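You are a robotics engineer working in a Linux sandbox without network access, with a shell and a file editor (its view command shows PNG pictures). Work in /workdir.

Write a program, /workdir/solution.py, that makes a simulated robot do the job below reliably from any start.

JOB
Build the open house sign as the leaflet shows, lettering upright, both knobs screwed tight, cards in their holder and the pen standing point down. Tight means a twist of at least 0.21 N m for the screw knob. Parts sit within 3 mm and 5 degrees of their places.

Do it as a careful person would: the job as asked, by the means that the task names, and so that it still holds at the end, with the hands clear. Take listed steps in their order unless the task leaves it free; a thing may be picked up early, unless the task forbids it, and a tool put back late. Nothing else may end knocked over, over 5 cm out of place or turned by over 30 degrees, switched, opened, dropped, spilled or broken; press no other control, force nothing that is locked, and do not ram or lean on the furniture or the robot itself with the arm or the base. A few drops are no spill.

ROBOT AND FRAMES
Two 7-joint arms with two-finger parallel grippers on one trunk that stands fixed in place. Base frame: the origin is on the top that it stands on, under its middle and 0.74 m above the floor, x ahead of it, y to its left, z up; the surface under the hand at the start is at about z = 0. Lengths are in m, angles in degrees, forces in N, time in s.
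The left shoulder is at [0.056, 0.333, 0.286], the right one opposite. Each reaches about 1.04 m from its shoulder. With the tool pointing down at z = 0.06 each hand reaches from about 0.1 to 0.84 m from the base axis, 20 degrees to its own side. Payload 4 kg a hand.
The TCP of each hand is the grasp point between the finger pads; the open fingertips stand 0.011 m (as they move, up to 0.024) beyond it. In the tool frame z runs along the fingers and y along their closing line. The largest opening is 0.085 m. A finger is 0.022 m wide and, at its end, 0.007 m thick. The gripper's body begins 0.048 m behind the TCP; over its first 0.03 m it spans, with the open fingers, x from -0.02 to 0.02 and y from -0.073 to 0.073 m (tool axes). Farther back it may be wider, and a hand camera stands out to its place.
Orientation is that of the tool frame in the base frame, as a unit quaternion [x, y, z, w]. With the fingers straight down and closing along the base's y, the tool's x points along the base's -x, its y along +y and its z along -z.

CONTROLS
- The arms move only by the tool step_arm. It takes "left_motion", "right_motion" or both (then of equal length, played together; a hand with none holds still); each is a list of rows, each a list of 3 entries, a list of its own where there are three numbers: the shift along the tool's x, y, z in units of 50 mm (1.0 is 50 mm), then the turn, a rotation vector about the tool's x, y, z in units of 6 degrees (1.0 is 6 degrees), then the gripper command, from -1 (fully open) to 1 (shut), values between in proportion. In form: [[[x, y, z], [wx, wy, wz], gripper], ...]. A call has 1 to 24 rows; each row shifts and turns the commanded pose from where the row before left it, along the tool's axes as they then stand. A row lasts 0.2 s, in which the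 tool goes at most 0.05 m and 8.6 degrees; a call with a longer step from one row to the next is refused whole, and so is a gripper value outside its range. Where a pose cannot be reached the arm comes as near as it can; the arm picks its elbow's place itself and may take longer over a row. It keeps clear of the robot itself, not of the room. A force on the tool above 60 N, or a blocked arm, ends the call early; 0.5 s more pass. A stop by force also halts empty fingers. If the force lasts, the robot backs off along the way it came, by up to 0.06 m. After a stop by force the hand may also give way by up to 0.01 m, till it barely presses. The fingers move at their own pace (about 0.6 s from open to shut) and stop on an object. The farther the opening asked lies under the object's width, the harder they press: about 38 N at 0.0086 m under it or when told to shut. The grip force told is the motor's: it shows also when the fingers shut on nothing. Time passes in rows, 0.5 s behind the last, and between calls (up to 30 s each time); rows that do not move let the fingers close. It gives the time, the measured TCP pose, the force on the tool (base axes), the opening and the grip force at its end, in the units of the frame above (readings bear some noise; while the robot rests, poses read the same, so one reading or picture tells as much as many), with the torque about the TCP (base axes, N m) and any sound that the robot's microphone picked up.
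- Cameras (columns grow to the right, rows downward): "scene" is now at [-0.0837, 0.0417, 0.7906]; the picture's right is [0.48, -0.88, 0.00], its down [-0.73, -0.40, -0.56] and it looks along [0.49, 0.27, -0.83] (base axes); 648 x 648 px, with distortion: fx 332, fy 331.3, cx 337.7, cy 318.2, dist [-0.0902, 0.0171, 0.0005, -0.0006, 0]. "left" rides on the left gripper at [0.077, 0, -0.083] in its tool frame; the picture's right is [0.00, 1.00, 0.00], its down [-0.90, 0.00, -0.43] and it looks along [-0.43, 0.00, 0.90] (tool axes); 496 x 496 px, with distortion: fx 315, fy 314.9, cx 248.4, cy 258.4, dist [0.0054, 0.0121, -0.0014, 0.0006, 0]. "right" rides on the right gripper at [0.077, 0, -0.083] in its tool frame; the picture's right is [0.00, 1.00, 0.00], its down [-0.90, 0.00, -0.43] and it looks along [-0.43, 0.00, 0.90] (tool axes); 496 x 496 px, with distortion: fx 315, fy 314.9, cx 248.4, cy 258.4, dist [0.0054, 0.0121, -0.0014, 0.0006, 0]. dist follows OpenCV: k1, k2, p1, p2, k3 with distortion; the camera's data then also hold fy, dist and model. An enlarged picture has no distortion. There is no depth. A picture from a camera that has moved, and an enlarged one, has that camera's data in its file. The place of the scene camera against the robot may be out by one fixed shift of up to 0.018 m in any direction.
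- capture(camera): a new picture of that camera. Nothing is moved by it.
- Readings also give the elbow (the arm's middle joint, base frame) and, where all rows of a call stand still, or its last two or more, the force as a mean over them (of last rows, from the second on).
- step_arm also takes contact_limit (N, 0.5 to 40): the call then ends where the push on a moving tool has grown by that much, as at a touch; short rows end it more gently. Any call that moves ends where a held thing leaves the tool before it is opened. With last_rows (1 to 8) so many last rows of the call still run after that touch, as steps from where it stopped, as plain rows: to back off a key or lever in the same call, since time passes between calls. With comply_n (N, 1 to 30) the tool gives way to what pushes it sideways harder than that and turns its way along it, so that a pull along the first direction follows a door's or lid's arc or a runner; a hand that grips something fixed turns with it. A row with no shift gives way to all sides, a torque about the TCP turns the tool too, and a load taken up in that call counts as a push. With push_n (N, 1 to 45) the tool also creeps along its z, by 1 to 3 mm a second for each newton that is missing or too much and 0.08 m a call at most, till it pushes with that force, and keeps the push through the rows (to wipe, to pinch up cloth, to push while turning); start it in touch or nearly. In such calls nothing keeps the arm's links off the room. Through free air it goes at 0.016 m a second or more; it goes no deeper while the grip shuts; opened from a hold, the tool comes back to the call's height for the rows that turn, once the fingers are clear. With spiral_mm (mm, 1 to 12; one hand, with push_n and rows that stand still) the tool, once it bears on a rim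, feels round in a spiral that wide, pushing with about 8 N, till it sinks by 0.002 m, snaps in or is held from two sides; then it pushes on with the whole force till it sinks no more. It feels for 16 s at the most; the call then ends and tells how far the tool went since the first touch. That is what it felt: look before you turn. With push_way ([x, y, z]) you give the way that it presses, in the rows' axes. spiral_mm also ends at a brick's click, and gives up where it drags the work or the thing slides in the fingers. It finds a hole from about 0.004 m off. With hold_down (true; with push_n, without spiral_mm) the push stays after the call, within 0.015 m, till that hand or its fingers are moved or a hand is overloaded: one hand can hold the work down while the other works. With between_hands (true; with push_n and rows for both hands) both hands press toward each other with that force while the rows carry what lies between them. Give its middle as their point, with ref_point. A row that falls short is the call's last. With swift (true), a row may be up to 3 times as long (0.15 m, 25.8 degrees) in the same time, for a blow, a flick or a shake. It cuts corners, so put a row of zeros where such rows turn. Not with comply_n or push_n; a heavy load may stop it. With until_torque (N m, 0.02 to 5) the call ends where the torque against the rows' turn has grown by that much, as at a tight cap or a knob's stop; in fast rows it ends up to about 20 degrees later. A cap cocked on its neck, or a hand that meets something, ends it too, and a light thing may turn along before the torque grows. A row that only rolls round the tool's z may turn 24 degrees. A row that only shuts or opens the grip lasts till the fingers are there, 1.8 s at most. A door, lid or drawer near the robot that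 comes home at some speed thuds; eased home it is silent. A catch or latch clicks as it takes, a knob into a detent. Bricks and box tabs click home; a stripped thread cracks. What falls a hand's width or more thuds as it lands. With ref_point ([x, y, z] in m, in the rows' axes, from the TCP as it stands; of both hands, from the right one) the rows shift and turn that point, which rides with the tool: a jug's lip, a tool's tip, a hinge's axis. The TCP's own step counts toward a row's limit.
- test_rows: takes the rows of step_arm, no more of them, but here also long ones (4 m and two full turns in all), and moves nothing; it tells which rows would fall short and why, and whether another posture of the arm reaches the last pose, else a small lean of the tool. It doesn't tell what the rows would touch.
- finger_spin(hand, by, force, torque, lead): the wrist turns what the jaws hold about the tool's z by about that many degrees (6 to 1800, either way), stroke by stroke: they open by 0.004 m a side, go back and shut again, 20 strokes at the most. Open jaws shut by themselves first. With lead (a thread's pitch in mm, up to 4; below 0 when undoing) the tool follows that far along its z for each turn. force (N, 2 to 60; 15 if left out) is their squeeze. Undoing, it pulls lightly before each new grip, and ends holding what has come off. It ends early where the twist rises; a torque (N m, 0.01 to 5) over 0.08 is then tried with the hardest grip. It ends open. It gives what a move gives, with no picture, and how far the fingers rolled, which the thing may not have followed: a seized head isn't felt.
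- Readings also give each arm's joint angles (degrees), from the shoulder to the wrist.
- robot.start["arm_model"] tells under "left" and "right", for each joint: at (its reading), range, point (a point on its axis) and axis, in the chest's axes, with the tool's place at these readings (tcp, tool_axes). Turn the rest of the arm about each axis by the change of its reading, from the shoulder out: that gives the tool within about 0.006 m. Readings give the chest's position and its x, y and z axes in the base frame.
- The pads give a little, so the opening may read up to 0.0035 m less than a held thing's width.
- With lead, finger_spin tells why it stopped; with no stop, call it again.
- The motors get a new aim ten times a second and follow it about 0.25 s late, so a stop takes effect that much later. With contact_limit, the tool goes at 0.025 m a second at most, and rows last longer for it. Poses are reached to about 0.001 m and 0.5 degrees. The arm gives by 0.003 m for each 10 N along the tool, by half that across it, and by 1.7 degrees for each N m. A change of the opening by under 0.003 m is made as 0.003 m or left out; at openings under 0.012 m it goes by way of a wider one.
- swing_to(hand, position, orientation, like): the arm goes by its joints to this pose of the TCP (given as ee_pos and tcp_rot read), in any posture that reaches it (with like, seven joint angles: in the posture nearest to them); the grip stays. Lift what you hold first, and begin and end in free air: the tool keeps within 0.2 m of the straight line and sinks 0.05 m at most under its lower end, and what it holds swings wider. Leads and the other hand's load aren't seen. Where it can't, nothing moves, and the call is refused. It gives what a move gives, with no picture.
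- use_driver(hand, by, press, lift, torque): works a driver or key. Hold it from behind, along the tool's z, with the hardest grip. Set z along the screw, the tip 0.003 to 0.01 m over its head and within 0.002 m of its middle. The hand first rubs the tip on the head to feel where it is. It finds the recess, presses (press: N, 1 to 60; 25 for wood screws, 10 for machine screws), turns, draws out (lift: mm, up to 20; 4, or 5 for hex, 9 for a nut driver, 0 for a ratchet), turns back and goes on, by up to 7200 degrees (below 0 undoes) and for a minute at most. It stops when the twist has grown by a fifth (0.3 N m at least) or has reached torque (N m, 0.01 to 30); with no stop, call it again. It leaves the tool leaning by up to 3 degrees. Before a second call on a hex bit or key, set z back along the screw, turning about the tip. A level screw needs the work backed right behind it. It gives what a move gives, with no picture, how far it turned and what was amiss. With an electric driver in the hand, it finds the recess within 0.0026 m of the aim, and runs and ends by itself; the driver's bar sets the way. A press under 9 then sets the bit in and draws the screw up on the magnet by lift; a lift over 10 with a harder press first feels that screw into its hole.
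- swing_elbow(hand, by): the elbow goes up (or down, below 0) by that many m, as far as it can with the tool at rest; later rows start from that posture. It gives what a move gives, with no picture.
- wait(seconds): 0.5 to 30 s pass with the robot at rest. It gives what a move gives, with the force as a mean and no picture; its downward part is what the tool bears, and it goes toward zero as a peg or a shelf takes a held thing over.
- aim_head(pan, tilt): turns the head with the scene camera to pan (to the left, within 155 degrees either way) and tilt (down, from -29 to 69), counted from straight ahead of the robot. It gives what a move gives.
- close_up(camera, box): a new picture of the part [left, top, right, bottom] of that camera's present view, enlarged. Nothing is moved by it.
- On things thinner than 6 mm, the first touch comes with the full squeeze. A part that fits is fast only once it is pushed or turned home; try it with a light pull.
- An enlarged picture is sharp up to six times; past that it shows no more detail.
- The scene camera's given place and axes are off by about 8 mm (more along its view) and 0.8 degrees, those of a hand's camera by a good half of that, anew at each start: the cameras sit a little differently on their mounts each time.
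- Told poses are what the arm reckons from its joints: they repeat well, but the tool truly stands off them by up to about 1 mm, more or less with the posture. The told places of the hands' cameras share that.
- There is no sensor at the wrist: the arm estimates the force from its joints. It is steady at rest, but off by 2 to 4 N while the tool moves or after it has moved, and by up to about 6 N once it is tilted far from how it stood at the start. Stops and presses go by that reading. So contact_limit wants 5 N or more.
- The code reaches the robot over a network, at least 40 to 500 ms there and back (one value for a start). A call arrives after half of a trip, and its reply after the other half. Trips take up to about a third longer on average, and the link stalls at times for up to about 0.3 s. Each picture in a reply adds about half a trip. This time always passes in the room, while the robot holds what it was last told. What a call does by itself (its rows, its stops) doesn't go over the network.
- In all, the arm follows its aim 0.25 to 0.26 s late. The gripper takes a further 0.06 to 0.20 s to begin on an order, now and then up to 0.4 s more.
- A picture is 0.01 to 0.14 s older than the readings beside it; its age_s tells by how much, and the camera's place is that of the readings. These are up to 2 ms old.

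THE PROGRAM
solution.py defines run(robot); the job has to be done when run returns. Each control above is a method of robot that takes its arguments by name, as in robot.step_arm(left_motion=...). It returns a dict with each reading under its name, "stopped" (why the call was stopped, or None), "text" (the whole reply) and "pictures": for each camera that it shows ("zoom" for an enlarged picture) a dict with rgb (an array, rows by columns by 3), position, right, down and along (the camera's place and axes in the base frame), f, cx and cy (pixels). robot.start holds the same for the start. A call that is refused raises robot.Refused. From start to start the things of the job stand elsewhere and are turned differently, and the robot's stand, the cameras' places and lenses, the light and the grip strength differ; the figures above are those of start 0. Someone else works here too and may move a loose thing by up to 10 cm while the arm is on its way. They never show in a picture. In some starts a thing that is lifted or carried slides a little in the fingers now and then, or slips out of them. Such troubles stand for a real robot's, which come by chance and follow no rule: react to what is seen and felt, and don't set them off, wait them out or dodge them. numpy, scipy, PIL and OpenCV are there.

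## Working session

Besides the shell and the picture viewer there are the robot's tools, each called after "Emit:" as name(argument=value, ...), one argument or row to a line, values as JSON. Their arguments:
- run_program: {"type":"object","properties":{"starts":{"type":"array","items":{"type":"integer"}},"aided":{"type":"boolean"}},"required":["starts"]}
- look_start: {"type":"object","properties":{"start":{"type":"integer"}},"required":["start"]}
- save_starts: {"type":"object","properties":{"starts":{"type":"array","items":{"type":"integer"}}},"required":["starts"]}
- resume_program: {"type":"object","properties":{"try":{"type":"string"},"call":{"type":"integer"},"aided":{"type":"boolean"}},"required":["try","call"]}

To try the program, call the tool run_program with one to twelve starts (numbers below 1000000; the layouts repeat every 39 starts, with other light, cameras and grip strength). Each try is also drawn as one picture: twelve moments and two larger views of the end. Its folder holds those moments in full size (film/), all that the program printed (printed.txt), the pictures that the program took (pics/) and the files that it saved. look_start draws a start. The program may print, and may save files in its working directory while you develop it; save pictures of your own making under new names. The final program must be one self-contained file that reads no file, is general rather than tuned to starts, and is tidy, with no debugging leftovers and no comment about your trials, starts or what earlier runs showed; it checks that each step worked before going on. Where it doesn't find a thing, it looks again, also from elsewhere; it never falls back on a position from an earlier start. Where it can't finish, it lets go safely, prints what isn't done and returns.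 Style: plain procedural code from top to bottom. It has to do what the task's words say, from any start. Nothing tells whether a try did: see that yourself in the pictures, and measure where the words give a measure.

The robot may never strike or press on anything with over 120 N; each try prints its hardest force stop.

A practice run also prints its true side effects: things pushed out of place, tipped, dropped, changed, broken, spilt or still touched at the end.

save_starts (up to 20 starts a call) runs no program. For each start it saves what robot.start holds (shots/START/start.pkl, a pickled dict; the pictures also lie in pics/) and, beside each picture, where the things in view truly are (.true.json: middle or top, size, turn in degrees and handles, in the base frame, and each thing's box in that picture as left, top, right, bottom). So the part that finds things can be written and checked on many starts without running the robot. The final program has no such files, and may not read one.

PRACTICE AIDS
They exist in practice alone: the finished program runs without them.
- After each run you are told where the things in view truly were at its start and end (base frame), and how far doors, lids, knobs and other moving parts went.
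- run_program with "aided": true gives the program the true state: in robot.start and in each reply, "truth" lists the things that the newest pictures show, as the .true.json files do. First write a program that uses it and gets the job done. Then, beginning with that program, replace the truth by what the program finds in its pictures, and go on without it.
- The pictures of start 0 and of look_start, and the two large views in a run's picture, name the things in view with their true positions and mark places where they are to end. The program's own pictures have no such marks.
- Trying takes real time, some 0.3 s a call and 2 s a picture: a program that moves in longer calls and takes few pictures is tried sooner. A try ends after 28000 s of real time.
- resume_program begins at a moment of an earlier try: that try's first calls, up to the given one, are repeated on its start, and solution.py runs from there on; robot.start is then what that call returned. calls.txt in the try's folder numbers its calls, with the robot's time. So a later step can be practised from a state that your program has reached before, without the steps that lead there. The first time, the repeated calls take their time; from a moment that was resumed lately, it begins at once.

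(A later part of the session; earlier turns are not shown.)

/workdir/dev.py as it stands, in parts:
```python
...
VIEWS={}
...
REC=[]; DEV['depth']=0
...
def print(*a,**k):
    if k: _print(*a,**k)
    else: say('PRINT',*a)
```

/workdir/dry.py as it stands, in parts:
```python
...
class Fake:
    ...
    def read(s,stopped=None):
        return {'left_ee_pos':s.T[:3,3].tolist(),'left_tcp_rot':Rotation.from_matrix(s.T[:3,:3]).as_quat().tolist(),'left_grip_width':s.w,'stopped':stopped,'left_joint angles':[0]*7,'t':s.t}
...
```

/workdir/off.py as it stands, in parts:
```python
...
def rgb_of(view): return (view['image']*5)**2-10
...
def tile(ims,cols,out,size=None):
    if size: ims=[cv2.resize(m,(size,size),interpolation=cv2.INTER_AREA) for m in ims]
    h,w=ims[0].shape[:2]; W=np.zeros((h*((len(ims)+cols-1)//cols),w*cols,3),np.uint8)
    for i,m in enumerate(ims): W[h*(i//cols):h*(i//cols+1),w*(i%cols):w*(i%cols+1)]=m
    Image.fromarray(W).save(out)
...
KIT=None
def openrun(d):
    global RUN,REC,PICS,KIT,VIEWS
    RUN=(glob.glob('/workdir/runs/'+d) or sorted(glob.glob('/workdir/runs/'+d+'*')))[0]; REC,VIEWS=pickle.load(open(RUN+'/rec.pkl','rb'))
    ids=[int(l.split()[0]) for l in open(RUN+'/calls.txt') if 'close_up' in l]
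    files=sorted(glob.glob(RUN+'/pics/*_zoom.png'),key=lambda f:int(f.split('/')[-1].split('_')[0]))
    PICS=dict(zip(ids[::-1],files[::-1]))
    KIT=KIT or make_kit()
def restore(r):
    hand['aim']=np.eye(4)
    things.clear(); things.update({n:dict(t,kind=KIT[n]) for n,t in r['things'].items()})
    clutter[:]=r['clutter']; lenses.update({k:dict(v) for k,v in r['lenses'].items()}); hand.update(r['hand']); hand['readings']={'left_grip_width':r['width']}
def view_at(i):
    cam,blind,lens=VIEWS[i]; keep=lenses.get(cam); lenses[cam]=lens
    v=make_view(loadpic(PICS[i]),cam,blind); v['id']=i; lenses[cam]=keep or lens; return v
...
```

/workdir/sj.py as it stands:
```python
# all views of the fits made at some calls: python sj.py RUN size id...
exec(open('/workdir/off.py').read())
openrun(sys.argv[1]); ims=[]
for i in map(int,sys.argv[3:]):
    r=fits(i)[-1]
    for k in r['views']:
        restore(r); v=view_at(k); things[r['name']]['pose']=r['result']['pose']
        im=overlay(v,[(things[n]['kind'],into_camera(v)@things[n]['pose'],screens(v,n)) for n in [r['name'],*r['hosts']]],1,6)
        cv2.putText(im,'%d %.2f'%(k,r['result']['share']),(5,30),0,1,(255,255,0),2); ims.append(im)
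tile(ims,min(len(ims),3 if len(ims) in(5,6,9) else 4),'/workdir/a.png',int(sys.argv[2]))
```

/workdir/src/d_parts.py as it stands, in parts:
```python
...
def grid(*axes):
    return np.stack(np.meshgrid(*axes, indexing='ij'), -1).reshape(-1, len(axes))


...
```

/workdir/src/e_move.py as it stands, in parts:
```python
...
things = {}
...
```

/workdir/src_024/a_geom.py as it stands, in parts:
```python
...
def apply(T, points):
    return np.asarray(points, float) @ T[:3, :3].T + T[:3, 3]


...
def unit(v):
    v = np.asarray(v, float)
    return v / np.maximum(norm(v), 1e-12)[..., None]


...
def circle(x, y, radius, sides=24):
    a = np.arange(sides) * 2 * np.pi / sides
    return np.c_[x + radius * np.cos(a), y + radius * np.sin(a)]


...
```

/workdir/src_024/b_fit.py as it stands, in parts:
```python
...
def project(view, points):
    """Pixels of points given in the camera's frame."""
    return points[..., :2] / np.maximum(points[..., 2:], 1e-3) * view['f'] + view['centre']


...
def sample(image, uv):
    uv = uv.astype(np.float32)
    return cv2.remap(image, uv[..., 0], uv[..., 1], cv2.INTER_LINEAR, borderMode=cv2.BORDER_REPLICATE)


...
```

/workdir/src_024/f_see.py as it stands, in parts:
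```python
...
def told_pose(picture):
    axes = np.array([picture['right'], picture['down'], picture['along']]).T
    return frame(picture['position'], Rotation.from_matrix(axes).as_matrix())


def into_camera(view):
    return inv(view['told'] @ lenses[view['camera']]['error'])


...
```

```bash
cd /workdir && ./lg 024_start0 440 600 | cut -c1-165; python sj.py 024_start0 400 509 529 541 549; grep -h -A12 '"red sign panel"' shots/0/pics/000_scene.true.json | head -30 | tr -d '\n ' | cut -c1-400
```

```text
440 1027.0 fit holder pic 440 n 1 sh 0.44 p 0.76 (0.1489 0.1187 0.0140 y154.8 t0.0) err[-2.1 -0.3 -6. ] T[y154 t7] 
443 1028.4 fit holder pic 442 n 5 sh 0.50 p 0.61 (0.1491 0.1186 0.0140 y154.8 t0.0) err[-1.9 -0.4 -6. ] T[y154 t7] 
443 1028.4 plan holder cost 6.2 tool (0.193 0.098 0.037 lean 45 cam -25) grasp [ 0. 48. 37.] to [0.215, 0.429, 0.027] t0 0.0s
447 1039.6 grip 0.000 -> 0.0265 38.4
456 1054.2 fit holder pic 455 n 1 sh 0.51 p 0.48 (0.2143 0.4285 0.0464 y-90.1 t4.2) err[ -0.7 -3.5 -15.6] T[y-90 t6] amiss 0.17
456 1054.2 load moved [ 9.7 0.1 8.4 0.1 -4.1 -0.1] host shift [0.2 0.2 0. 0. 0. 0. ] w 0.0258
459 1061.2 lowered short -3.5 feel [0. 0. 0.] off [0.2 0.3] (0.215 0.477 0.072 lean 42 cam 90) F [-0.6, -0.6, 0.4]
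460 1062.3 grip 0.035 -> 0.0354 0.1
464 1065.0 fit holder pic 463 n 3 sh 0.52 p 0.51 (0.2172 0.4659 0.0840 y-174.0 t90.0) err[ 3.2 31.9 39. ] T[y-90 t4] 
474 1082.0 fit holder pic 470 n 5 sh 0.49 p 0.38 (0.2143 0.4356 0.0480 y91.1 t0.0) err[0.3 1.6 3. ] T[y-90 t4] 
478 1091.7 fit holder pic 477 n 5 sh 0.55 p 0.52 (0.2194 0.4360 0.0480 y90.9 t0.0) err[5.4 2. 3. ] T[y-90 t4] 
478 1091.7 spot holder (0.2194 0.4360 0.0480 y90.9 t0.0) err[5.4 2. 3. ] T[y-90 t4] 0.7s
485 1101.0 fit holder pic 481 n 5 sh 0.50 p 0.46 (0.2146 0.4324 0.0480 y91.2 t0.0) err[ 0.6 -1.6 3. ] T[y-90 t4] 
495 1128.2 spot holder (0.2140 0.4375 0.0480 y90.9 t0.0) err[0. 3.5 3. ] T[y-90 t4] 1.8s
503 1140.0 fit holder pic 499 n 5 sh 0.53 p 0.46 (0.2143 0.4318 0.0480 y91.1 t0.0) err[ 0.3 -2.2 3. ] T[y-90 t4] 
503 1140.0 NOT IN PLACE holder [-0.2 2.4 7. 0. 0. 1.1]
503 1140.0 plan holder cost 13.1 tool (0.213 0.480 0.071 lean 45 cam 91) grasp [ 0. 48. 37.] to [0.215, 0.429, 0.027] t0 0.1s
509 1157.0 fit holder pic 509 n 1 sh 0.43 p 0.45 (0.2148 0.4326 0.0480 y90.7 t0.0) err[ 0.8 -1.4 3. ] T[y-90 t4] 
512 1158.4 fit holder pic 511 n 5 sh 0.48 p 0.46 (0.2149 0.4329 0.0480 y90.6 t0.0) err[ 0.9 -1.1 3. ] T[y-90 t4] 
522 1175.9 fit holder pic 518 n 5 sh 0.50 p 0.47 (0.2145 0.4324 0.0480 y91.2 t0.0) err[ 0.5 -1.6 3. ] T[y-90 t4] 
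522 1175.9 plan holder cost 7.8 tool (0.213 0.480 0.069 lean 42 cam 87) grasp [ 0. 48. 37.] to [0.215, 0.429, 0.027] t0 0.0s
527 1191.4 fit holder pic 527 n 1 sh 0.38 p 0.48 (0.2147 0.4335 0.0433 y90.6 t5.1) err[ 0.7 -0.5 -1.7] T[y-90 t4] 
530 1192.7 fit holder pic 529 n 5 sh 0.51 p 0.46 (0.2127 0.4329 0.0480 y88.4 t0.0) err[-1.3 -1.1 3. ] T[y-90 t4] 
530 1192.7 plan holder cost 10.3 tool (0.214 0.479 0.071 lean 41 cam 90) grasp [ 0. 48. 37.] to [0.215, 0.429, 0.027] t0 0.0s
534 1202.5 grip 0.000 -> 0.0292 36.9
542 1208.3 fit holder pic 541 n 1 sh 0.38 p 0.82 (0.2145 0.4247 0.0353 y90.0 t24.6) err[ -2.5 -1.3 -23.7] T[y-88 t84] amiss 0.21
542 1208.3 load moved [ 0. -0. -0. 0. 0. 0.] host shift [0.4 0.3 0.1 0. 0. 0. ] w 0.0292
545 1214.8 stop: step_arm contact F [0.3, -0.2, 0.6] w 0.0292
546 1217.2 lowered short 4.4 feel [0. 0. 0.] off [-0.05 -0.17] (0.215 0.478 0.068 lean 45 cam 90) F [0.2, -0.5, 0.5]
550 1219.1 fit holder pic 549 n 1 sh 0.44 p 0.72 (0.2143 0.4446 0.0324 y90.0 t24.7) err[ -2.7 18.6 -26.6] T[y-88 t84] amiss 0.21
550 1219.1 load moved [ 4.7 -0.1 2.8 -0. 24.9 0.1] host shift [0.3 0.2 0.2 0. 0. 0. ] w 0.0292
550 1219.1 TROUBLE in put : the holder has slid too far in the fingers
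552 1226.2 PRINT the holder has slid too far in the fingers; trying again
559 1238.1 fit holder pic 558 n 1 sh 0.43 p 0.50 (0.3844 0.2107 0.0741 y-90.0 t55.3) err[-2.6 -7.3 -7.9] T[y-86 t85] 
559 1238.1 load moved [ -7.4 0.1 3.5 0.1 -34.6 -0. ] host shift [0. 0. 0. 0. 0. 0.] w 0.0289
562 1246.9 lowered short -3.2 feel [0. 0. 0.] off [-0.56 0.48] (0.385 0.226 0.114 lean 52 cam 90) F [0.2, 0.5, -0.2]
563 1248.1 grip 0.038 -> 0.0384 0.0
567 1250.7 fit holder pic 566 n 3 sh 0.81 p 0.37 (0.3890 0.2533 0.0580 y-1.2 t90.0) err[-1. -0.7 0. ] T[y178 t90] 
571 1264.9 fit base pic 570 n 1 sh 0.77 p 0.92 (0.2445 0.3895 0.0210 y90.0 t0.0) err[-0.5 -0.5 0. ] T[y-90 t0] 
571 1264.9 NOT IN PLACE holder [ 160.4 -175.9 31. 69.8 68.4 68.4]
571 1264.9 plan holder cost 17.7 tool (0.382 0.253 0.066 lean 15 cam -1) grasp [0. 8. 7.] to [0.378, 0.238, 0.058] t90 5.6s
575 1276.8 fit holder pic 575 n 1 sh 0.74 p 0.56 (0.3889 0.2536 0.0580 y-1.1 t90.0) err[-1.1 -0.4 0. ] T[y178 t90] 
575 1276.8 plan holder cost 13.5 tool (0.382 0.254 0.066 lean 15 cam -1) grasp [0. 8. 7.] to [0.378, 0.238, 0.058] t90 0.1s
579 1282.6 grip 0.000 -> 0.0316 36.4
580 1283.6 grip 0.039 -> 0.0394 0.0
580 1283.6 TROUBLE in take : the holder is not rightly between the fingers
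582 1287.1 PRINT the holder is not rightly between the fingers; trying again
591 1296.2 fit holder pic 587 n 3 sh 0.78 p 0.60 (0.3888 0.2533 0.0580 y0.1 t90.0) err[-1.2 -0.7 0. ] T[y178 t90] 
591 1296.2 NOT IN PLACE holder [ 160.3 -176.3 31. 69.3 69.3 69.3]
591 1296.2 plan holder cost 18.6 tool (0.382 0.253 0.074 lean 30 cam 0) grasp [ 0. 16. 7.] to [0.378, 0.238, 0.058] t90 5.7s
594 1313.1 fit holder pic 594 n 1 sh 0.60 p 0.52 (0.3893 0.2530 0.0580 y-0.0 t90.0) err[-0.7 -1. 0. ] T[y178 t90] 
594 1313.1 plan holder cost 14.2 tool (0.382 0.253 0.074 lean 30 cam -0) grasp [ 0. 16. 7.] to [0.378, 0.238, 0.058] t90 0.1s
598 1318.8 grip 0.000 -> 0.0279 37.1
{"time_s":0.0,"things":[{"name":"groovedpost","centre":[0.405,0.69,0.101],"size":[0.02,0.02,0.184],"yaw":-90.0,"tilt":0,"foot_top_z":[0.009,0.193],"box":[215,223,238,268]},{"name":"groovedpost","centre":[0.405,0.6,0.101],"size":[0.02,0.02,0.184],"yaw":90.0,"tilt":0,"foot_top_z":[0.009,0.193],"box":[240,233,261,277]},{"name":"greensignstrip","centre":[0.275,0.645,0.023],"size":[0.186,0.006,0.03],"y
```

View /workdir/a.png

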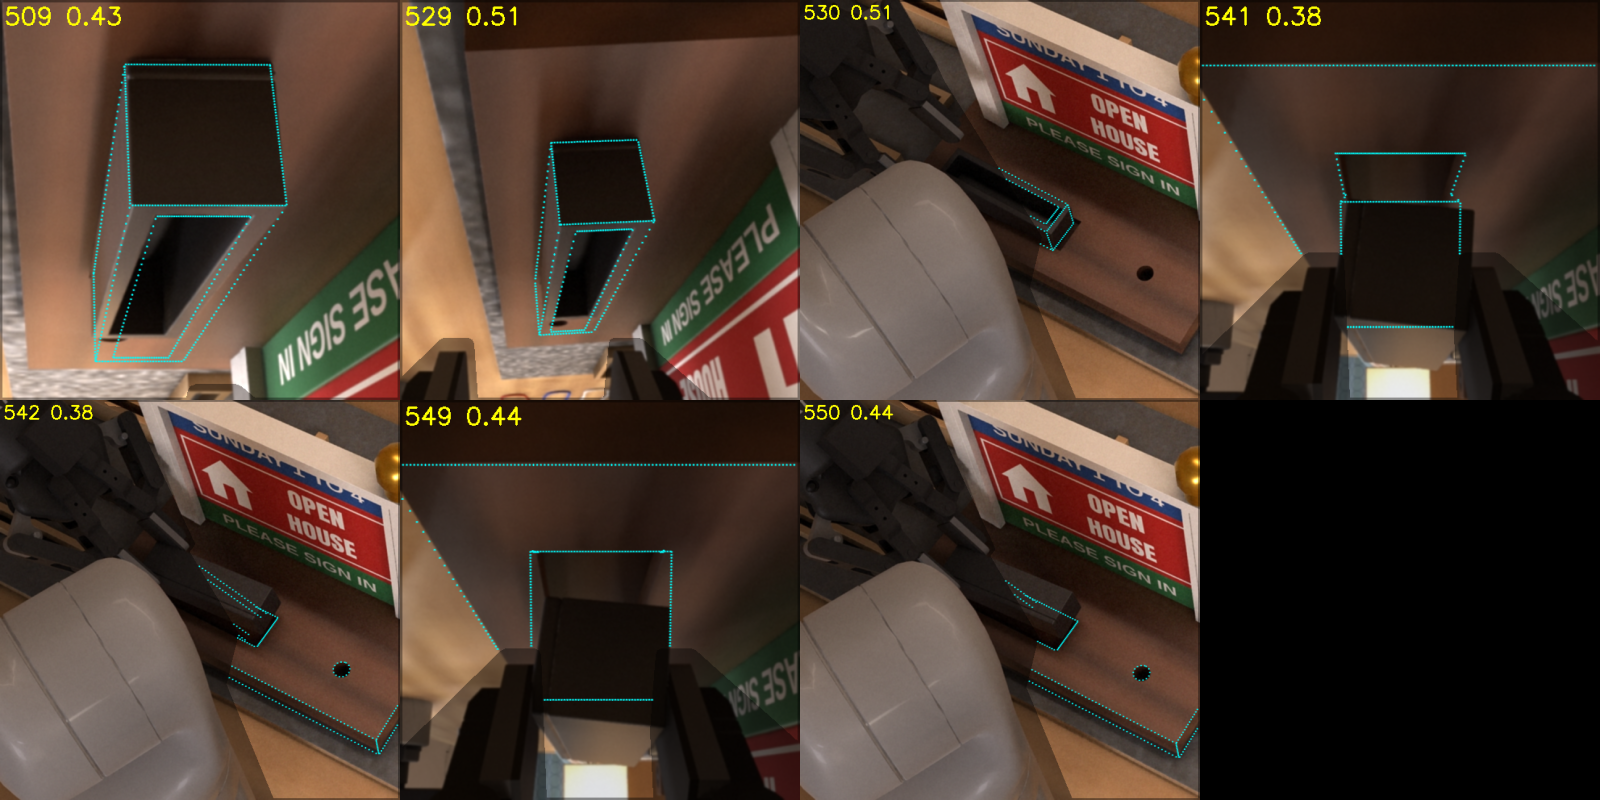

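```bash
cd /workdir && cat bs.sh; (for r in 024_start0 024_start67 024_start41 024_start55; do python ev.py $r holder; done > /tmp/e1.txt 2>&1 &) ; for r in 024_start64 024_start72 024_start66 024_start51; do python ev.py $r holder; done > /tmp/e2.txt 2>&1; sleep 45; cat /tmp/e1.txt /tmp/e2.txt | sed 's/holder *//; s/  */ /g' | cut -c1-140
```

```text
#!/bin/sh
# runs a benchmark script on two cores: bs.sh script.py runs...
s=$1; shift
[ $# = 0 ] && set -- $(ls runs | grep -E '^02[13]_')
printf '%s\n' "$@" | OMP_NUM_THREADS=1 OPENBLAS_NUM_THREADS=1 xargs -P2 -n1 python $s
024_0 INSP 42 ok sh 0.61 p 0.53 n 992 e0 8.2 err [-1.7 0.3 -6. ] tilt -7.0 yaw 1.4 BAD 6.3s
024_0 conf 426 NO sh 0.35 p 0.76 n 509 e0 6.0 err [-0.9 -0. -6. ] tilt -7.0 yaw 1.3 BAD 0.0s
024_0 INSP 428 NO sh 0.56 p 0.61 n 627 e0 6.0 err [-1.8 -0.1 -5.3] tilt -4.2 yaw 0.6 BAD 6.0s
024_0 INSP 433 ok sh 0.58 p 0.51 n1034 e0 6.0 err [-2.1 -0.1 -6. ] tilt -7.0 yaw 1.0 BAD 5.9s
024_0 conf 440 NO sh 0.44 p 0.76 n 506 e0 6.4 err [-2.1 -0.3 -6. ] tilt -7.0 yaw 0.8 BAD 0.0s
024_0 INSP 442 ok sh 0.50 p 0.61 n 632 e0 6.4 err [-1.9 -0.4 -6. ] tilt -7.0 yaw 0.8 BAD 6.1s
024_0 load 455 ok sh 0.51 p 0.48 n 414 e0 7.0 err [ -0.7 -3.5 -15.6] tilt -1.8 yaw -0.1 corr [-0.2 -0.2 -0.2 0. ] amiss 0.18 BAD 3.3s
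024_0 insp 463 NO sh 0.44 p 0.48 n 540 e0 8.6 err [-2.7 -1.8 -7.5] tilt -1.4 yaw -1.5 BAD 5.4s
024_0 INSP 470 NO sh 0.53 p 0.50 n 716 e0 8.6 err [ 1.3 -2.6 -8.8] tilt 7.8 yaw 0.6 BAD 7.1s
024_0 INSP 481 NO sh 0.59 p 0.43 n 698 e0 6.5 err [-1.4 -1.5 -2.2] tilt 1.2 yaw 1.9 BAD 7.7s
024_0 INSP 499 ok sh 0.53 p 0.46 n 839 e0 4.6 err [ 0.3 -2.2 3. ] tilt -4.0 yaw 1.1 BAD 7.9s
024_0 conf 509 NO sh 0.43 p 0.45 n 614 e0 3.7 err [ 0.8 -1.4 3. ] tilt -4.0 yaw 0.7 BAD 0.0s
024_0 INSP 511 NO sh 0.51 p 0.57 n 398 e0 3.7 err [-4. 18.5 11.3] tilt 8.9 yaw 4.1 BAD 5.6s
024_0 INSP 518 ok sh 0.71 p 0.48 n 728 e0 3.7 err [ 0.4 -0.8 -1.7] tilt 1.1 yaw 0.2 7.3s
024_0 conf 527 NO sh 0.38 p 0.48 n 474 e0 1.9 err [ 0.7 -0.5 -1.7] tilt 1.1 yaw 0.6 0.0s
024_0 INSP 529 ok sh 0.72 p 0.47 n 443 e0 1.9 err [ 0.1 -0.8 -0.8] tilt 0.2 yaw 0.0 5.5s
024_0 load 541 ok sh 0.38 p 0.82 n 205 e0 5.0 err [ -2.5 -1.3 -23.7] tilt -59.4 yaw -2.0 corr [ 0.3 0.2 -0.3 0. ] amiss 0.20 BAD 2.8s
024_0 load 549 ok sh 0.44 p 0.72 n 211 e0 5.2 err [ -2.7 18.6 -26.6] tilt -59.3 yaw -2.0 corr [ 0.2 -0. -0.4 0. ] amiss 0.18 BAD 2.7s
024_0 load 558 ok sh 0.43 p 0.50 n 502 e0 31.8 err [-2.6 -7.3 -7.9] tilt -29.7 yaw -4.0 BAD 3.3s
024_0 insp 566 ok sh 0.81 p 0.37 n 460 e0 7.2 err [-1. -0.7 0. ] tilt 0.0 yaw 0.8 6.0s
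024_0 conf 575 ok sh 0.74 p 0.56 n 502 e0 1.3 err [-1.1 -0.4 0. ] tilt 0.0 yaw 0.9 0.0s
024_0 INSP 587 ok sh 0.78 p 0.60 n 872 e0 1.2 err [-1.2 -0.7 0. ] tilt 0.0 yaw 2.1 5.6s
024_0 conf 594 ok sh 0.60 p 0.52 n 495 e0 1.4 err [-0.7 -1. 0. ] tilt 0.0 yaw 2.0 0.0s
024_0 load 602 ok sh 0.82 p 0.86 n 373 e0 0.3 err [ 0.3 -0.1 -0. ] tilt 0.6 yaw 30.7 0.0s
024_0 insp 611 ok sh 0.65 p 0.63 n 648 e0 0.6 err [-0.7 0. 0. ] tilt 0.0 yaw -19.1 6.0s
024_0 conf 619 ok sh 0.82 p 0.30 n 557 e0 0.7 err [-0.9 -0.2 0. ] tilt 0.0 yaw -19.0 0.0s
024_0 load 633 ok sh 0.82 p 0.69 n 416 e0 0.7 err [-0.4 -0.3 0.3] tilt -0.3 yaw 0.3 corr [ 0.3 0.3 -0.4 0. ] amiss 0.18 0.1s
024_0 insp 642 ok sh 0.70 p 0.43 n 582 e0 0.4 err [-0.1 -0.8 0. ] tilt 0.7 yaw -0.1 0.6s
024_67 INSP 43 ok sh 0.77 p 0.46 n 982 e0 3.8 err [-0.2 0.2 0. ] tilt 0.0 yaw 0.4 8.9s
024_67 conf 674 ok sh 0.56 p 0.42 n 584 e0 0.3 err [-0.3 0.2 0. ] tilt 0.0 yaw 0.1 0.0s
024_67 load 686 ok sh 0.82 p 0.67 n 469 e0 0.9 err [-0.1 0.4 -0.3] tilt 0.6 yaw 0.9 corr [-0.3 -0.3 -0. 0. ] amiss 0.20 0.1s
024_67 load 694 ok sh 0.85 p 0.65 n 473 e0 0.7 err [-0.1 0.4 0.3] tilt 0.5 yaw -0.2 corr [-0.5 -0.3 -0.2 0. ] amiss 0.21 0.1s
024_67 load 702 ok sh 0.86 p 0.66 n 469 e0 0.5 err [ 0.3 -0. -0.4] tilt 0.5 yaw 0.2 corr [-0.4 -0. -0.1 0. ] amiss 0.20 0.1s
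024_67 load 710 ok sh 0.87 p 0.65 n 467 e0 0.8 err [0.4 0.4 0.5] tilt 0.4 yaw 0.2 corr [-0.3 0. -0.1 0. ] amiss 0.20 0.1s
024_67 insp 719 ok sh 0.72 p 0.55 n 608 e0 0.9 err [-0.5 0.7 0. ] tilt 0.1 yaw 0.4 0.6s
024_64 INSP 42 ok sh 0.81 p 0.52 n1076 e0 5.9 err [-0.4 -0.8 0. ] tilt 0.0 yaw 0.5 8.0s
024_64 conf 455 ok sh 0.81 p 0.69 n 494 e0 0.9 err [-0.3 -1.2 0. ] tilt 0.0 yaw 0.4 0.0s
024_64 load 467 ok sh 0.76 p 0.64 n 424 e0 2.2 err [0.2 0. 0.2] tilt -0.5 yaw -0.0 corr [-0.4 -0.4 -0.1 0. ] amiss 0.19 0.1s
024_64 insp 476 ok sh 0.56 p 0.51 n 491 e0 1.1 err [ 0.5 -0.4 0. ] tilt 0.5 yaw -0.0 5.5s
024_72 INSP 42 ok sh 0.77 p 0.55 n 978 e0 5.2 err [ 0.2 -0.3 0. ] tilt 0.0 yaw 0.4 5.8s
024_72 conf 466 ok sh 0.86 p 0.75 n 501 e0 0.4 err [ 1. -0.2 0. ] tilt 0.0 yaw 0.5 0.0s
024_72 load 479 ok sh 0.76 p 0.69 n 469 e0 1.0 err [-0.5 -0.2 0.1] tilt 0.4 yaw 0.2 corr [0.3 0.2 0. 0. ] amiss 0.22 0.1s
024_72 insp 488 ok sh 0.72 p 0.53 n 624 e0 1.3 err [-0.8 -0.3 0. ] tilt 0.1 yaw -0.3 0.6s
024_66 INSP 44 ok sh 0.78 p 0.45 n 889 e0 6.5 err [-0.9 0.7 0. ] tilt 0.0 yaw -0.2 5.6s
024_66 conf 576 ok sh 0.70 p 0.84 n 578 e0 1.2 err [-1.5 0.1 0. ] tilt 0.0 yaw -0.4 0.0s
024_66 INSP 588 ok sh 0.64 p 0.74 n 874 e0 34.3 err [-3. 1.1 -4.8] tilt 5.9 yaw 0.5 BAD 6.1s
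024_66 conf 600 NO sh 0.33 p 0.87 n 592 e0 5.8 err [-3.1 0.7 -4.8] tilt 5.9 yaw 0.4 BAD 0.0s
024_66 INSP 602 ok sh 0.82 p 0.83 n 752 e0 5.8 err [-1.3 -0. 0. ] tilt 0.0 yaw 0.3 6.8s
024_66 conf 607 ok sh 0.73 p 0.84 n 578 e0 1.3 err [-1.8 -0.3 0. ] tilt 0.0 yaw 0.5 0.0s
024_66 INSP 618 ok sh 0.86 p 0.77 n 987 e0 48.7 err [-1.4 -0.1 0. ] tilt 0.0 yaw 0.3 8.9s
024_66 INSP 631 ok sh 0.89 p 0.78 n1098 e0 1.4 err [-1. -0.1 0. ] tilt 0.0 yaw 0.3 6.5s
024_51 INSP 42 ok sh 0.58 p 0.61 n 991 e0 5.6 err [-1.1 0.6 -5. ] tilt -7.0 yaw 1.8 BAD 6.3s
024_51 conf 482 NO sh 0.44 p 0.72 n 511 e0 5.0 err [-0.3 0.5 -5. ] tilt -7.0 yaw 1.5 BAD 0.0s
024_51 INSP 484 ok sh 0.76 p 0.64 n 594 e0 5.0 err [-0. 0.4 -0.6] tilt 0.1 yaw 0.1 6.5s
024_51 load 497 ok sh 0.93 p 0.80 n 293 e0 4.0 err [-0.7 -0.4 -0. ] tilt -0.5 yaw 0.3 corr [ 0.1 -0.3 -0.5 0. ] amiss 0.23 3.3s
024_51 insp 506 ok sh 0.80 p 0.60 n 683 e0 0.5 err [-0.9 0.2 0. ] tilt 0.7 yaw -0.1 0.7s
```

```bash
cd /workdir && python ev.py 024_start0 holder 42
```

```text
024_0 INSP  42 holder      ok  sh 0.61 p 0.53 n 992 e0   8.2 err [-1.7  0.3 -6. ] tilt  -7.0 yaw    1.4  BAD 6.0s
{'name': 'card holder', 'centre': [0.152, 0.119, 0.02], 'size': [0.1, 0.026, 0.028], 'yaw': 154.0, 'tilt': 7, 'foot_top_z': [0.0, 0.041]}
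    (0.1507 0.1201 0.0140 yaw 155.8 tilt 2.4) sh 0.66 p 0.54 sc 0.85
    (0.1504 0.1193 0.0140 yaw 155.5 tilt 0.0) sh 0.61 p 0.53 sc 0.80
    (0.1503 0.1193 0.0140 yaw 155.4 tilt 0.0) sh 0.61 p 0.53 sc 0.80
    (0.1472 0.1216 0.0141 yaw 155.8 tilt 2.3) sh 0.61 p 0.52 sc 0.80
    (0.1501 0.1185 0.0140 yaw 154.3 tilt 0.0) sh 0.60 p 0.53 sc 0.79
    (0.1545 0.1182 0.0146 yaw 155.7 tilt 2.3) sh 0.61 p 0.51 sc 0.79
    (0.1516 0.1218 0.0152 yaw 155.9 tilt 11.8) sh 0.62 p 0.47 sc 0.79
    (0.1497 0.1177 0.0145 yaw 155.3 tilt 11.2) sh 0.57 p 0.55 sc 0.77
```

View /workdir/a.png

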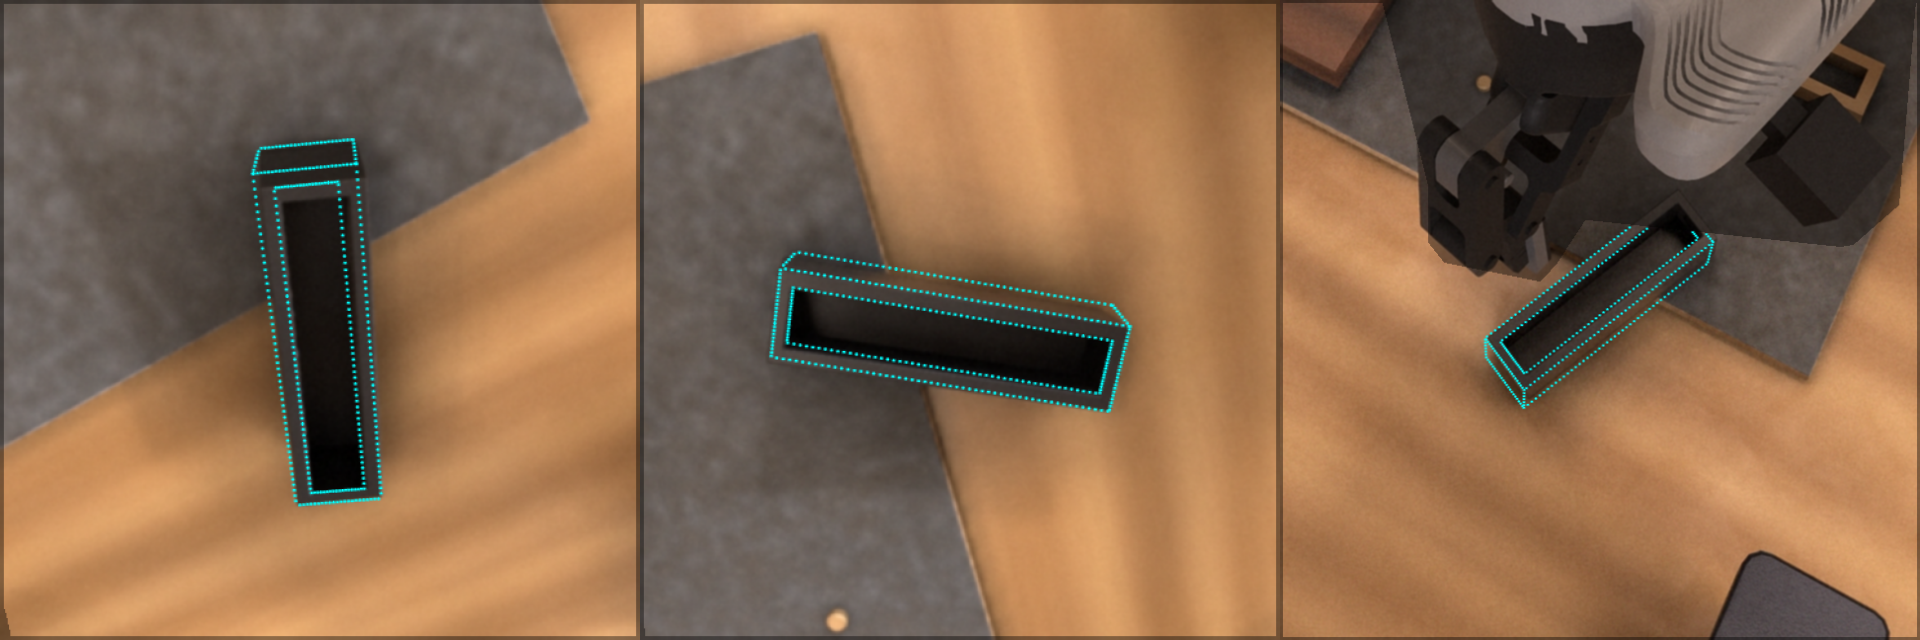

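```bash
cd /workdir && cat > ink.py <<'E'
exec(open('/workdir/off.py').read())
rows=[]; INK={}
for run in ['024_start41','024_start64','024_start72','024_start55']:
    openrun(run)
    r=[r for r in REC if r['what']=='fit' and r['name']=='blue strip' and len(r['views'])==2 and r['axes'] is None][-1]
    rr=[r for r in REC if r['what']=='fit' and r['name']=='rail' and len(r['views'])==2 and r['axes'] is None][-1]
    restore(rr); v=view_at(rr['views'][1]); ims=[]
    for n,h in(('blue strip',30),('red panel',86),('green strip',30)):
        g=grid([-0.003],np.arange(93,-93,-.25)/1000,np.arange(h,0,-.25)/1000)
        uv=project(v,apply(into_camera(v)@things[n]['pose'],g)).reshape(744,-1,2).transpose(1,0,2)
        ims.append(np.clip(sample(rgb_of(v),uv)*1.3,0,255).astype(np.uint8))
    rows.append(np.vstack(ims))
tile(rows,2,'a.png')
E
python ink.py; ./lg 024_start54 220 300 | cut -c1-160 | head -30
```

```text
220 350.4 stop: step_arm stopped in row 3 (left hand): the held thing left the tool F [0.7, -1.0, -0.2] w 0.0
221 353.0 TROUBLE in move : the arm was stopped: stopped in row 3 (left hand): the held thing left the tool; the commanded pose is now the measured one
223 354.9 PRINT the arm was stopped: stopped in row 3 (left hand): the held thing left the tool; the commanded pose is now the measured one; trying again
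231 362.8 fit green strip pic 227 n 3 sh 0.52 p 0.88 (0.3452 0.6871 0.0110 y-179.7 t90.0) err[-0.8 0.1 -5. ] T[y-90 t114] 
231 362.8 NOT IN PLACE green strip [ 28.8 247.4 -24.2 97.4 0.1 -151.3]
231 362.8 TROUBLE in plan_move : there is no way to grip the green strip
232 365.9 PRINT there is no way to grip the green strip; trying again
240 372.6 fit green strip pic 236 n 3 sh 0.63 p 0.88 (0.3451 0.6876 0.0110 y-180.0 t90.0) err[-0.9 0.6 -5. ] T[y-90 t114] 
240 372.6 NOT IN PLACE green strip [ 29.1 247.3 -26.1 97.4 0. -151. ]
240 372.6 TROUBLE in plan_move : there is no way to grip the green strip
241 375.4 PRINT Stopped: there is no way to grip the green strip. Not in place: green strip, red panel, blue strip, rail, first knob, second knob, holder, cards
242 382.0 END cpu 57 pics 63
```

View /workdir/a.png

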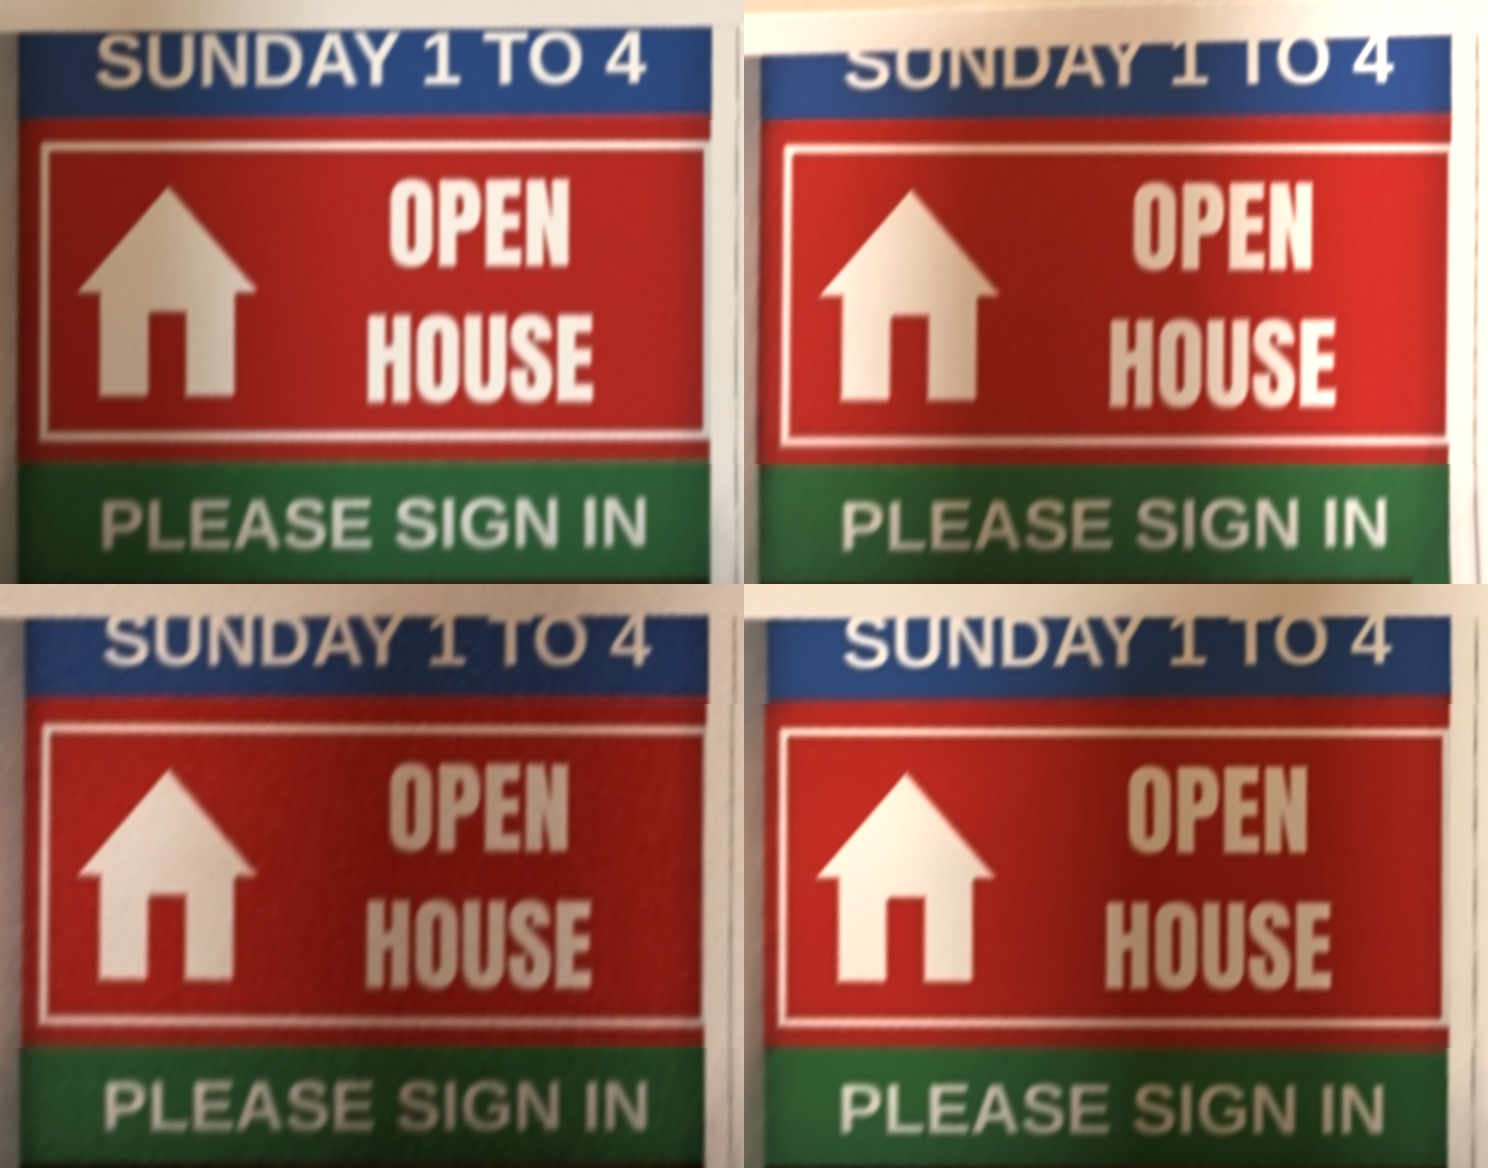

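```bash
cd /workdir && cat > ink2.py <<'E'
exec(open('/workdir/off.py').read())
P=(('blue strip',30),('red panel',86),('green strip',30)); acc={n:[] for n,h in P}; back={}
def rect(v,n,h,side,res=.25):
    g=grid([-0.003],np.arange(93-res/2,-93,-res)/1000,np.arange(h-res/2,0,-res)/1000)*[-side,-side,1]
    uv=project(v,apply(into_camera(v)@things[n]['pose'],g)).reshape(int(186/res),-1,2).transpose(1,0,2)
    return sample(rgb_of(v),uv),sample(v['open'].astype(np.float32),uv)
for run in ['024_start41','024_start64','024_start72','024_start55']:
    openrun(run)
    for n,h in P:
        r=[r for r in REC if r['what']=='fit' and r['name']==n and len(r['views'])==2 and r['axes'] is None][-1]
        restore(r); things[n]['pose']=r['result']['pose']; v=view_at(r['views'][1]); im,op=rect(v,n,h,-1)
        s=im.min(2)/np.maximum(im.max(2),1); s=(s>(np.percentile(s,30)+np.percentile(s,95))/2).astype(np.float32)
        acc[n].append((s,op))
    if run.endswith('41'):
      for r in REC:
        if r['what']!='fit': continue
        restore(r)
        for i in r['views']:
            if VIEWS[i][0]!='left': continue
            T=told_pose(json.load(open(PICS[i][:-4]+'.json'))); 
            for n,h in P:
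                if things[n]['pose'] is None: continue
                m=apply(things[n]['pose'],KIT[n]['middle']); d=unit(T[:3,3]-m); c=d@things[n]['pose'][:3,0]
                if c>back.get(n,(0.1,))[0] and -d@T[:3,2]>0.8:
                    im,op=rect(view_at(i),n,h,1)
                    if op.mean()>0.5: back[n]=(c,im,i)
ims=[]
for n,h in P:
    s=sum(a*b for a,b in acc[n])/np.maximum(sum(b for a,b in acc[n]),.1)
    b=cv2.GaussianBlur(s,(0,0),4 if h==30 else 12); d=b[::-1,::-1]-2*cv2.GaussianBlur(s,(0,0),6 if h==30 else 14); d[:30]=d[-30:]=-9; d[:,:70]=d[:,-70:]=-9; pts=[]
    im=np.dstack([s*200]*3).astype(np.uint8)
    for k in range(9 if h==30 else 4):
        j,i=np.unravel_index(np.argmax(d),d.shape); pts.append((round(93-i/4),round(h-j/4),round(float(d[j,i]),2))); cv2.circle(d,(int(i),int(j)),16 if h==30 else 70,-9,-1)
        cv2.circle(im,(int(i),int(j)),4,(0,255,0),-1); cv2.circle(im,(743-int(i),h*4-1-int(j)),4,(255,0,0),-1)
    print(n,sorted(pts),back.get(n,(0,0,0))[::2]); ims.append(np.hstack([im,np.clip(back[n][1]*1.3,0,255).astype(np.uint8) if n in back else im*0]))
Image.fromarray(np.vstack(ims)).save('a.png')
E
python ink2.py
```

```text
blue strip [(-53, 16, 0.27), (-37, 15, 0.38), (-32, 11, 0.46), (-32, 15, 0.54), (-20, 20, 0.36), (-19, 16, 0.49), (-18, 12, 0.31), (73, 13, 0.27), (75, 17, 0.32)] (np.float64(0.6579715054477034), 247)
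red panel [(-56, 44, 0.91), (-38, 43, 0.87), (11, 59, 0.77), (28, 64, 0.7)] (np.float64(0.5580304515655375), 536)
green strip [(-62, 9, 0.4), (-50, 20, 0.61), (-40, 9, 0.39), (-16, 9, 0.37), (-3, 9, 0.42), (-3, 14, 0.45), (-3, 20, 0.4), (29, 9, 0.43), (60, 10, 0.47)] (np.float64(0.5693142571160763), 247)
```

View /workdir/a.png

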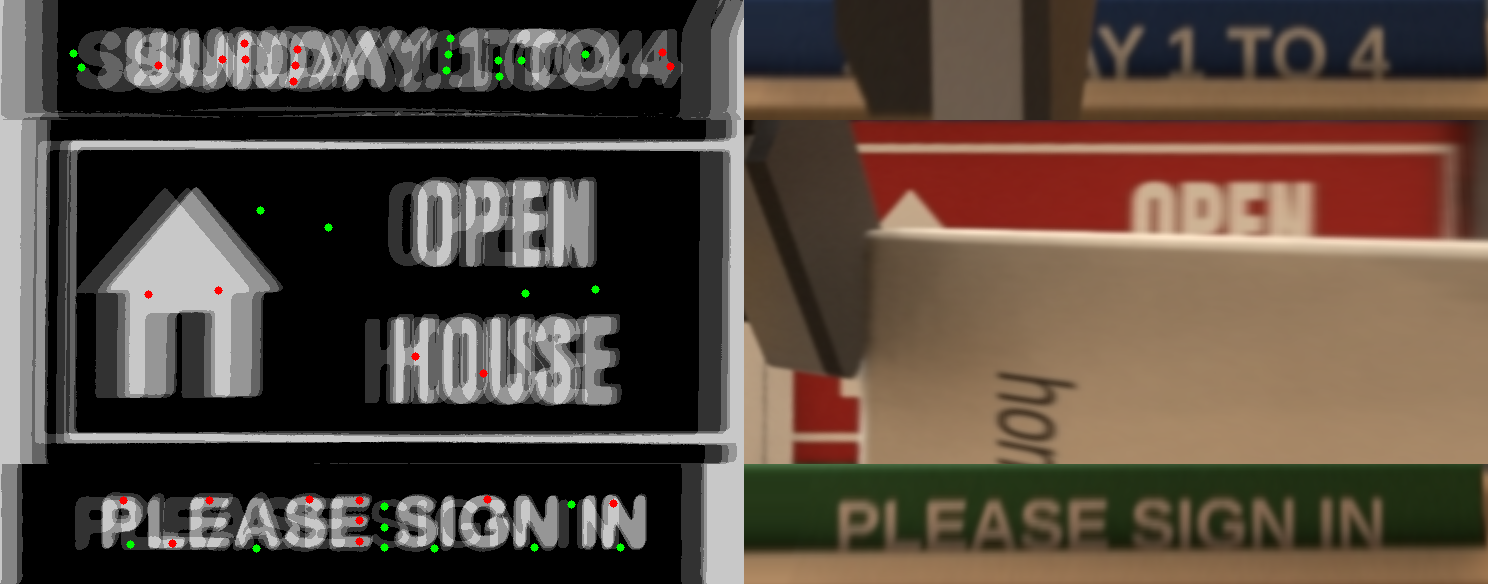

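```bash
cd /workdir && python - <<'E'
s=open('ink2.py').read()
s=s.replace("restore(r); things[n]['pose']=r['result']['pose']; v=","restore([q for q in REC if q['what']=='bring' and q['name']=='rail'][0]); v=")
s=s.replace("if run.endswith('41'):","if 0:")
open('ink2.py','w').write(s)
E
python ink2.py
```

```text
blue strip [(-60, 9, 0.81), (-58, 18, 0.79), (-54, 10, 0.8), (-39, 10, 0.78), (-27, 15, 0.94), (-26, 10, 0.94), (-24, 20, 0.91), (-9, 11, 0.99), (-9, 16, 0.97)] (0, 0)
red panel [(-62, 60, 0.95), (-61, 43, 0.99), (-43, 43, 0.89), (5, 59, 0.79)] (0, 0)
green strip [(-62, 10, 0.46), (-49, 20, 0.71), (-40, 9, 0.54), (-27, 16, 0.43), (-4, 15, 0.7), (-3, 10, 0.71), (-3, 20, 0.72), (29, 9, 0.53), (60, 11, 0.8)] (0, 0)
```

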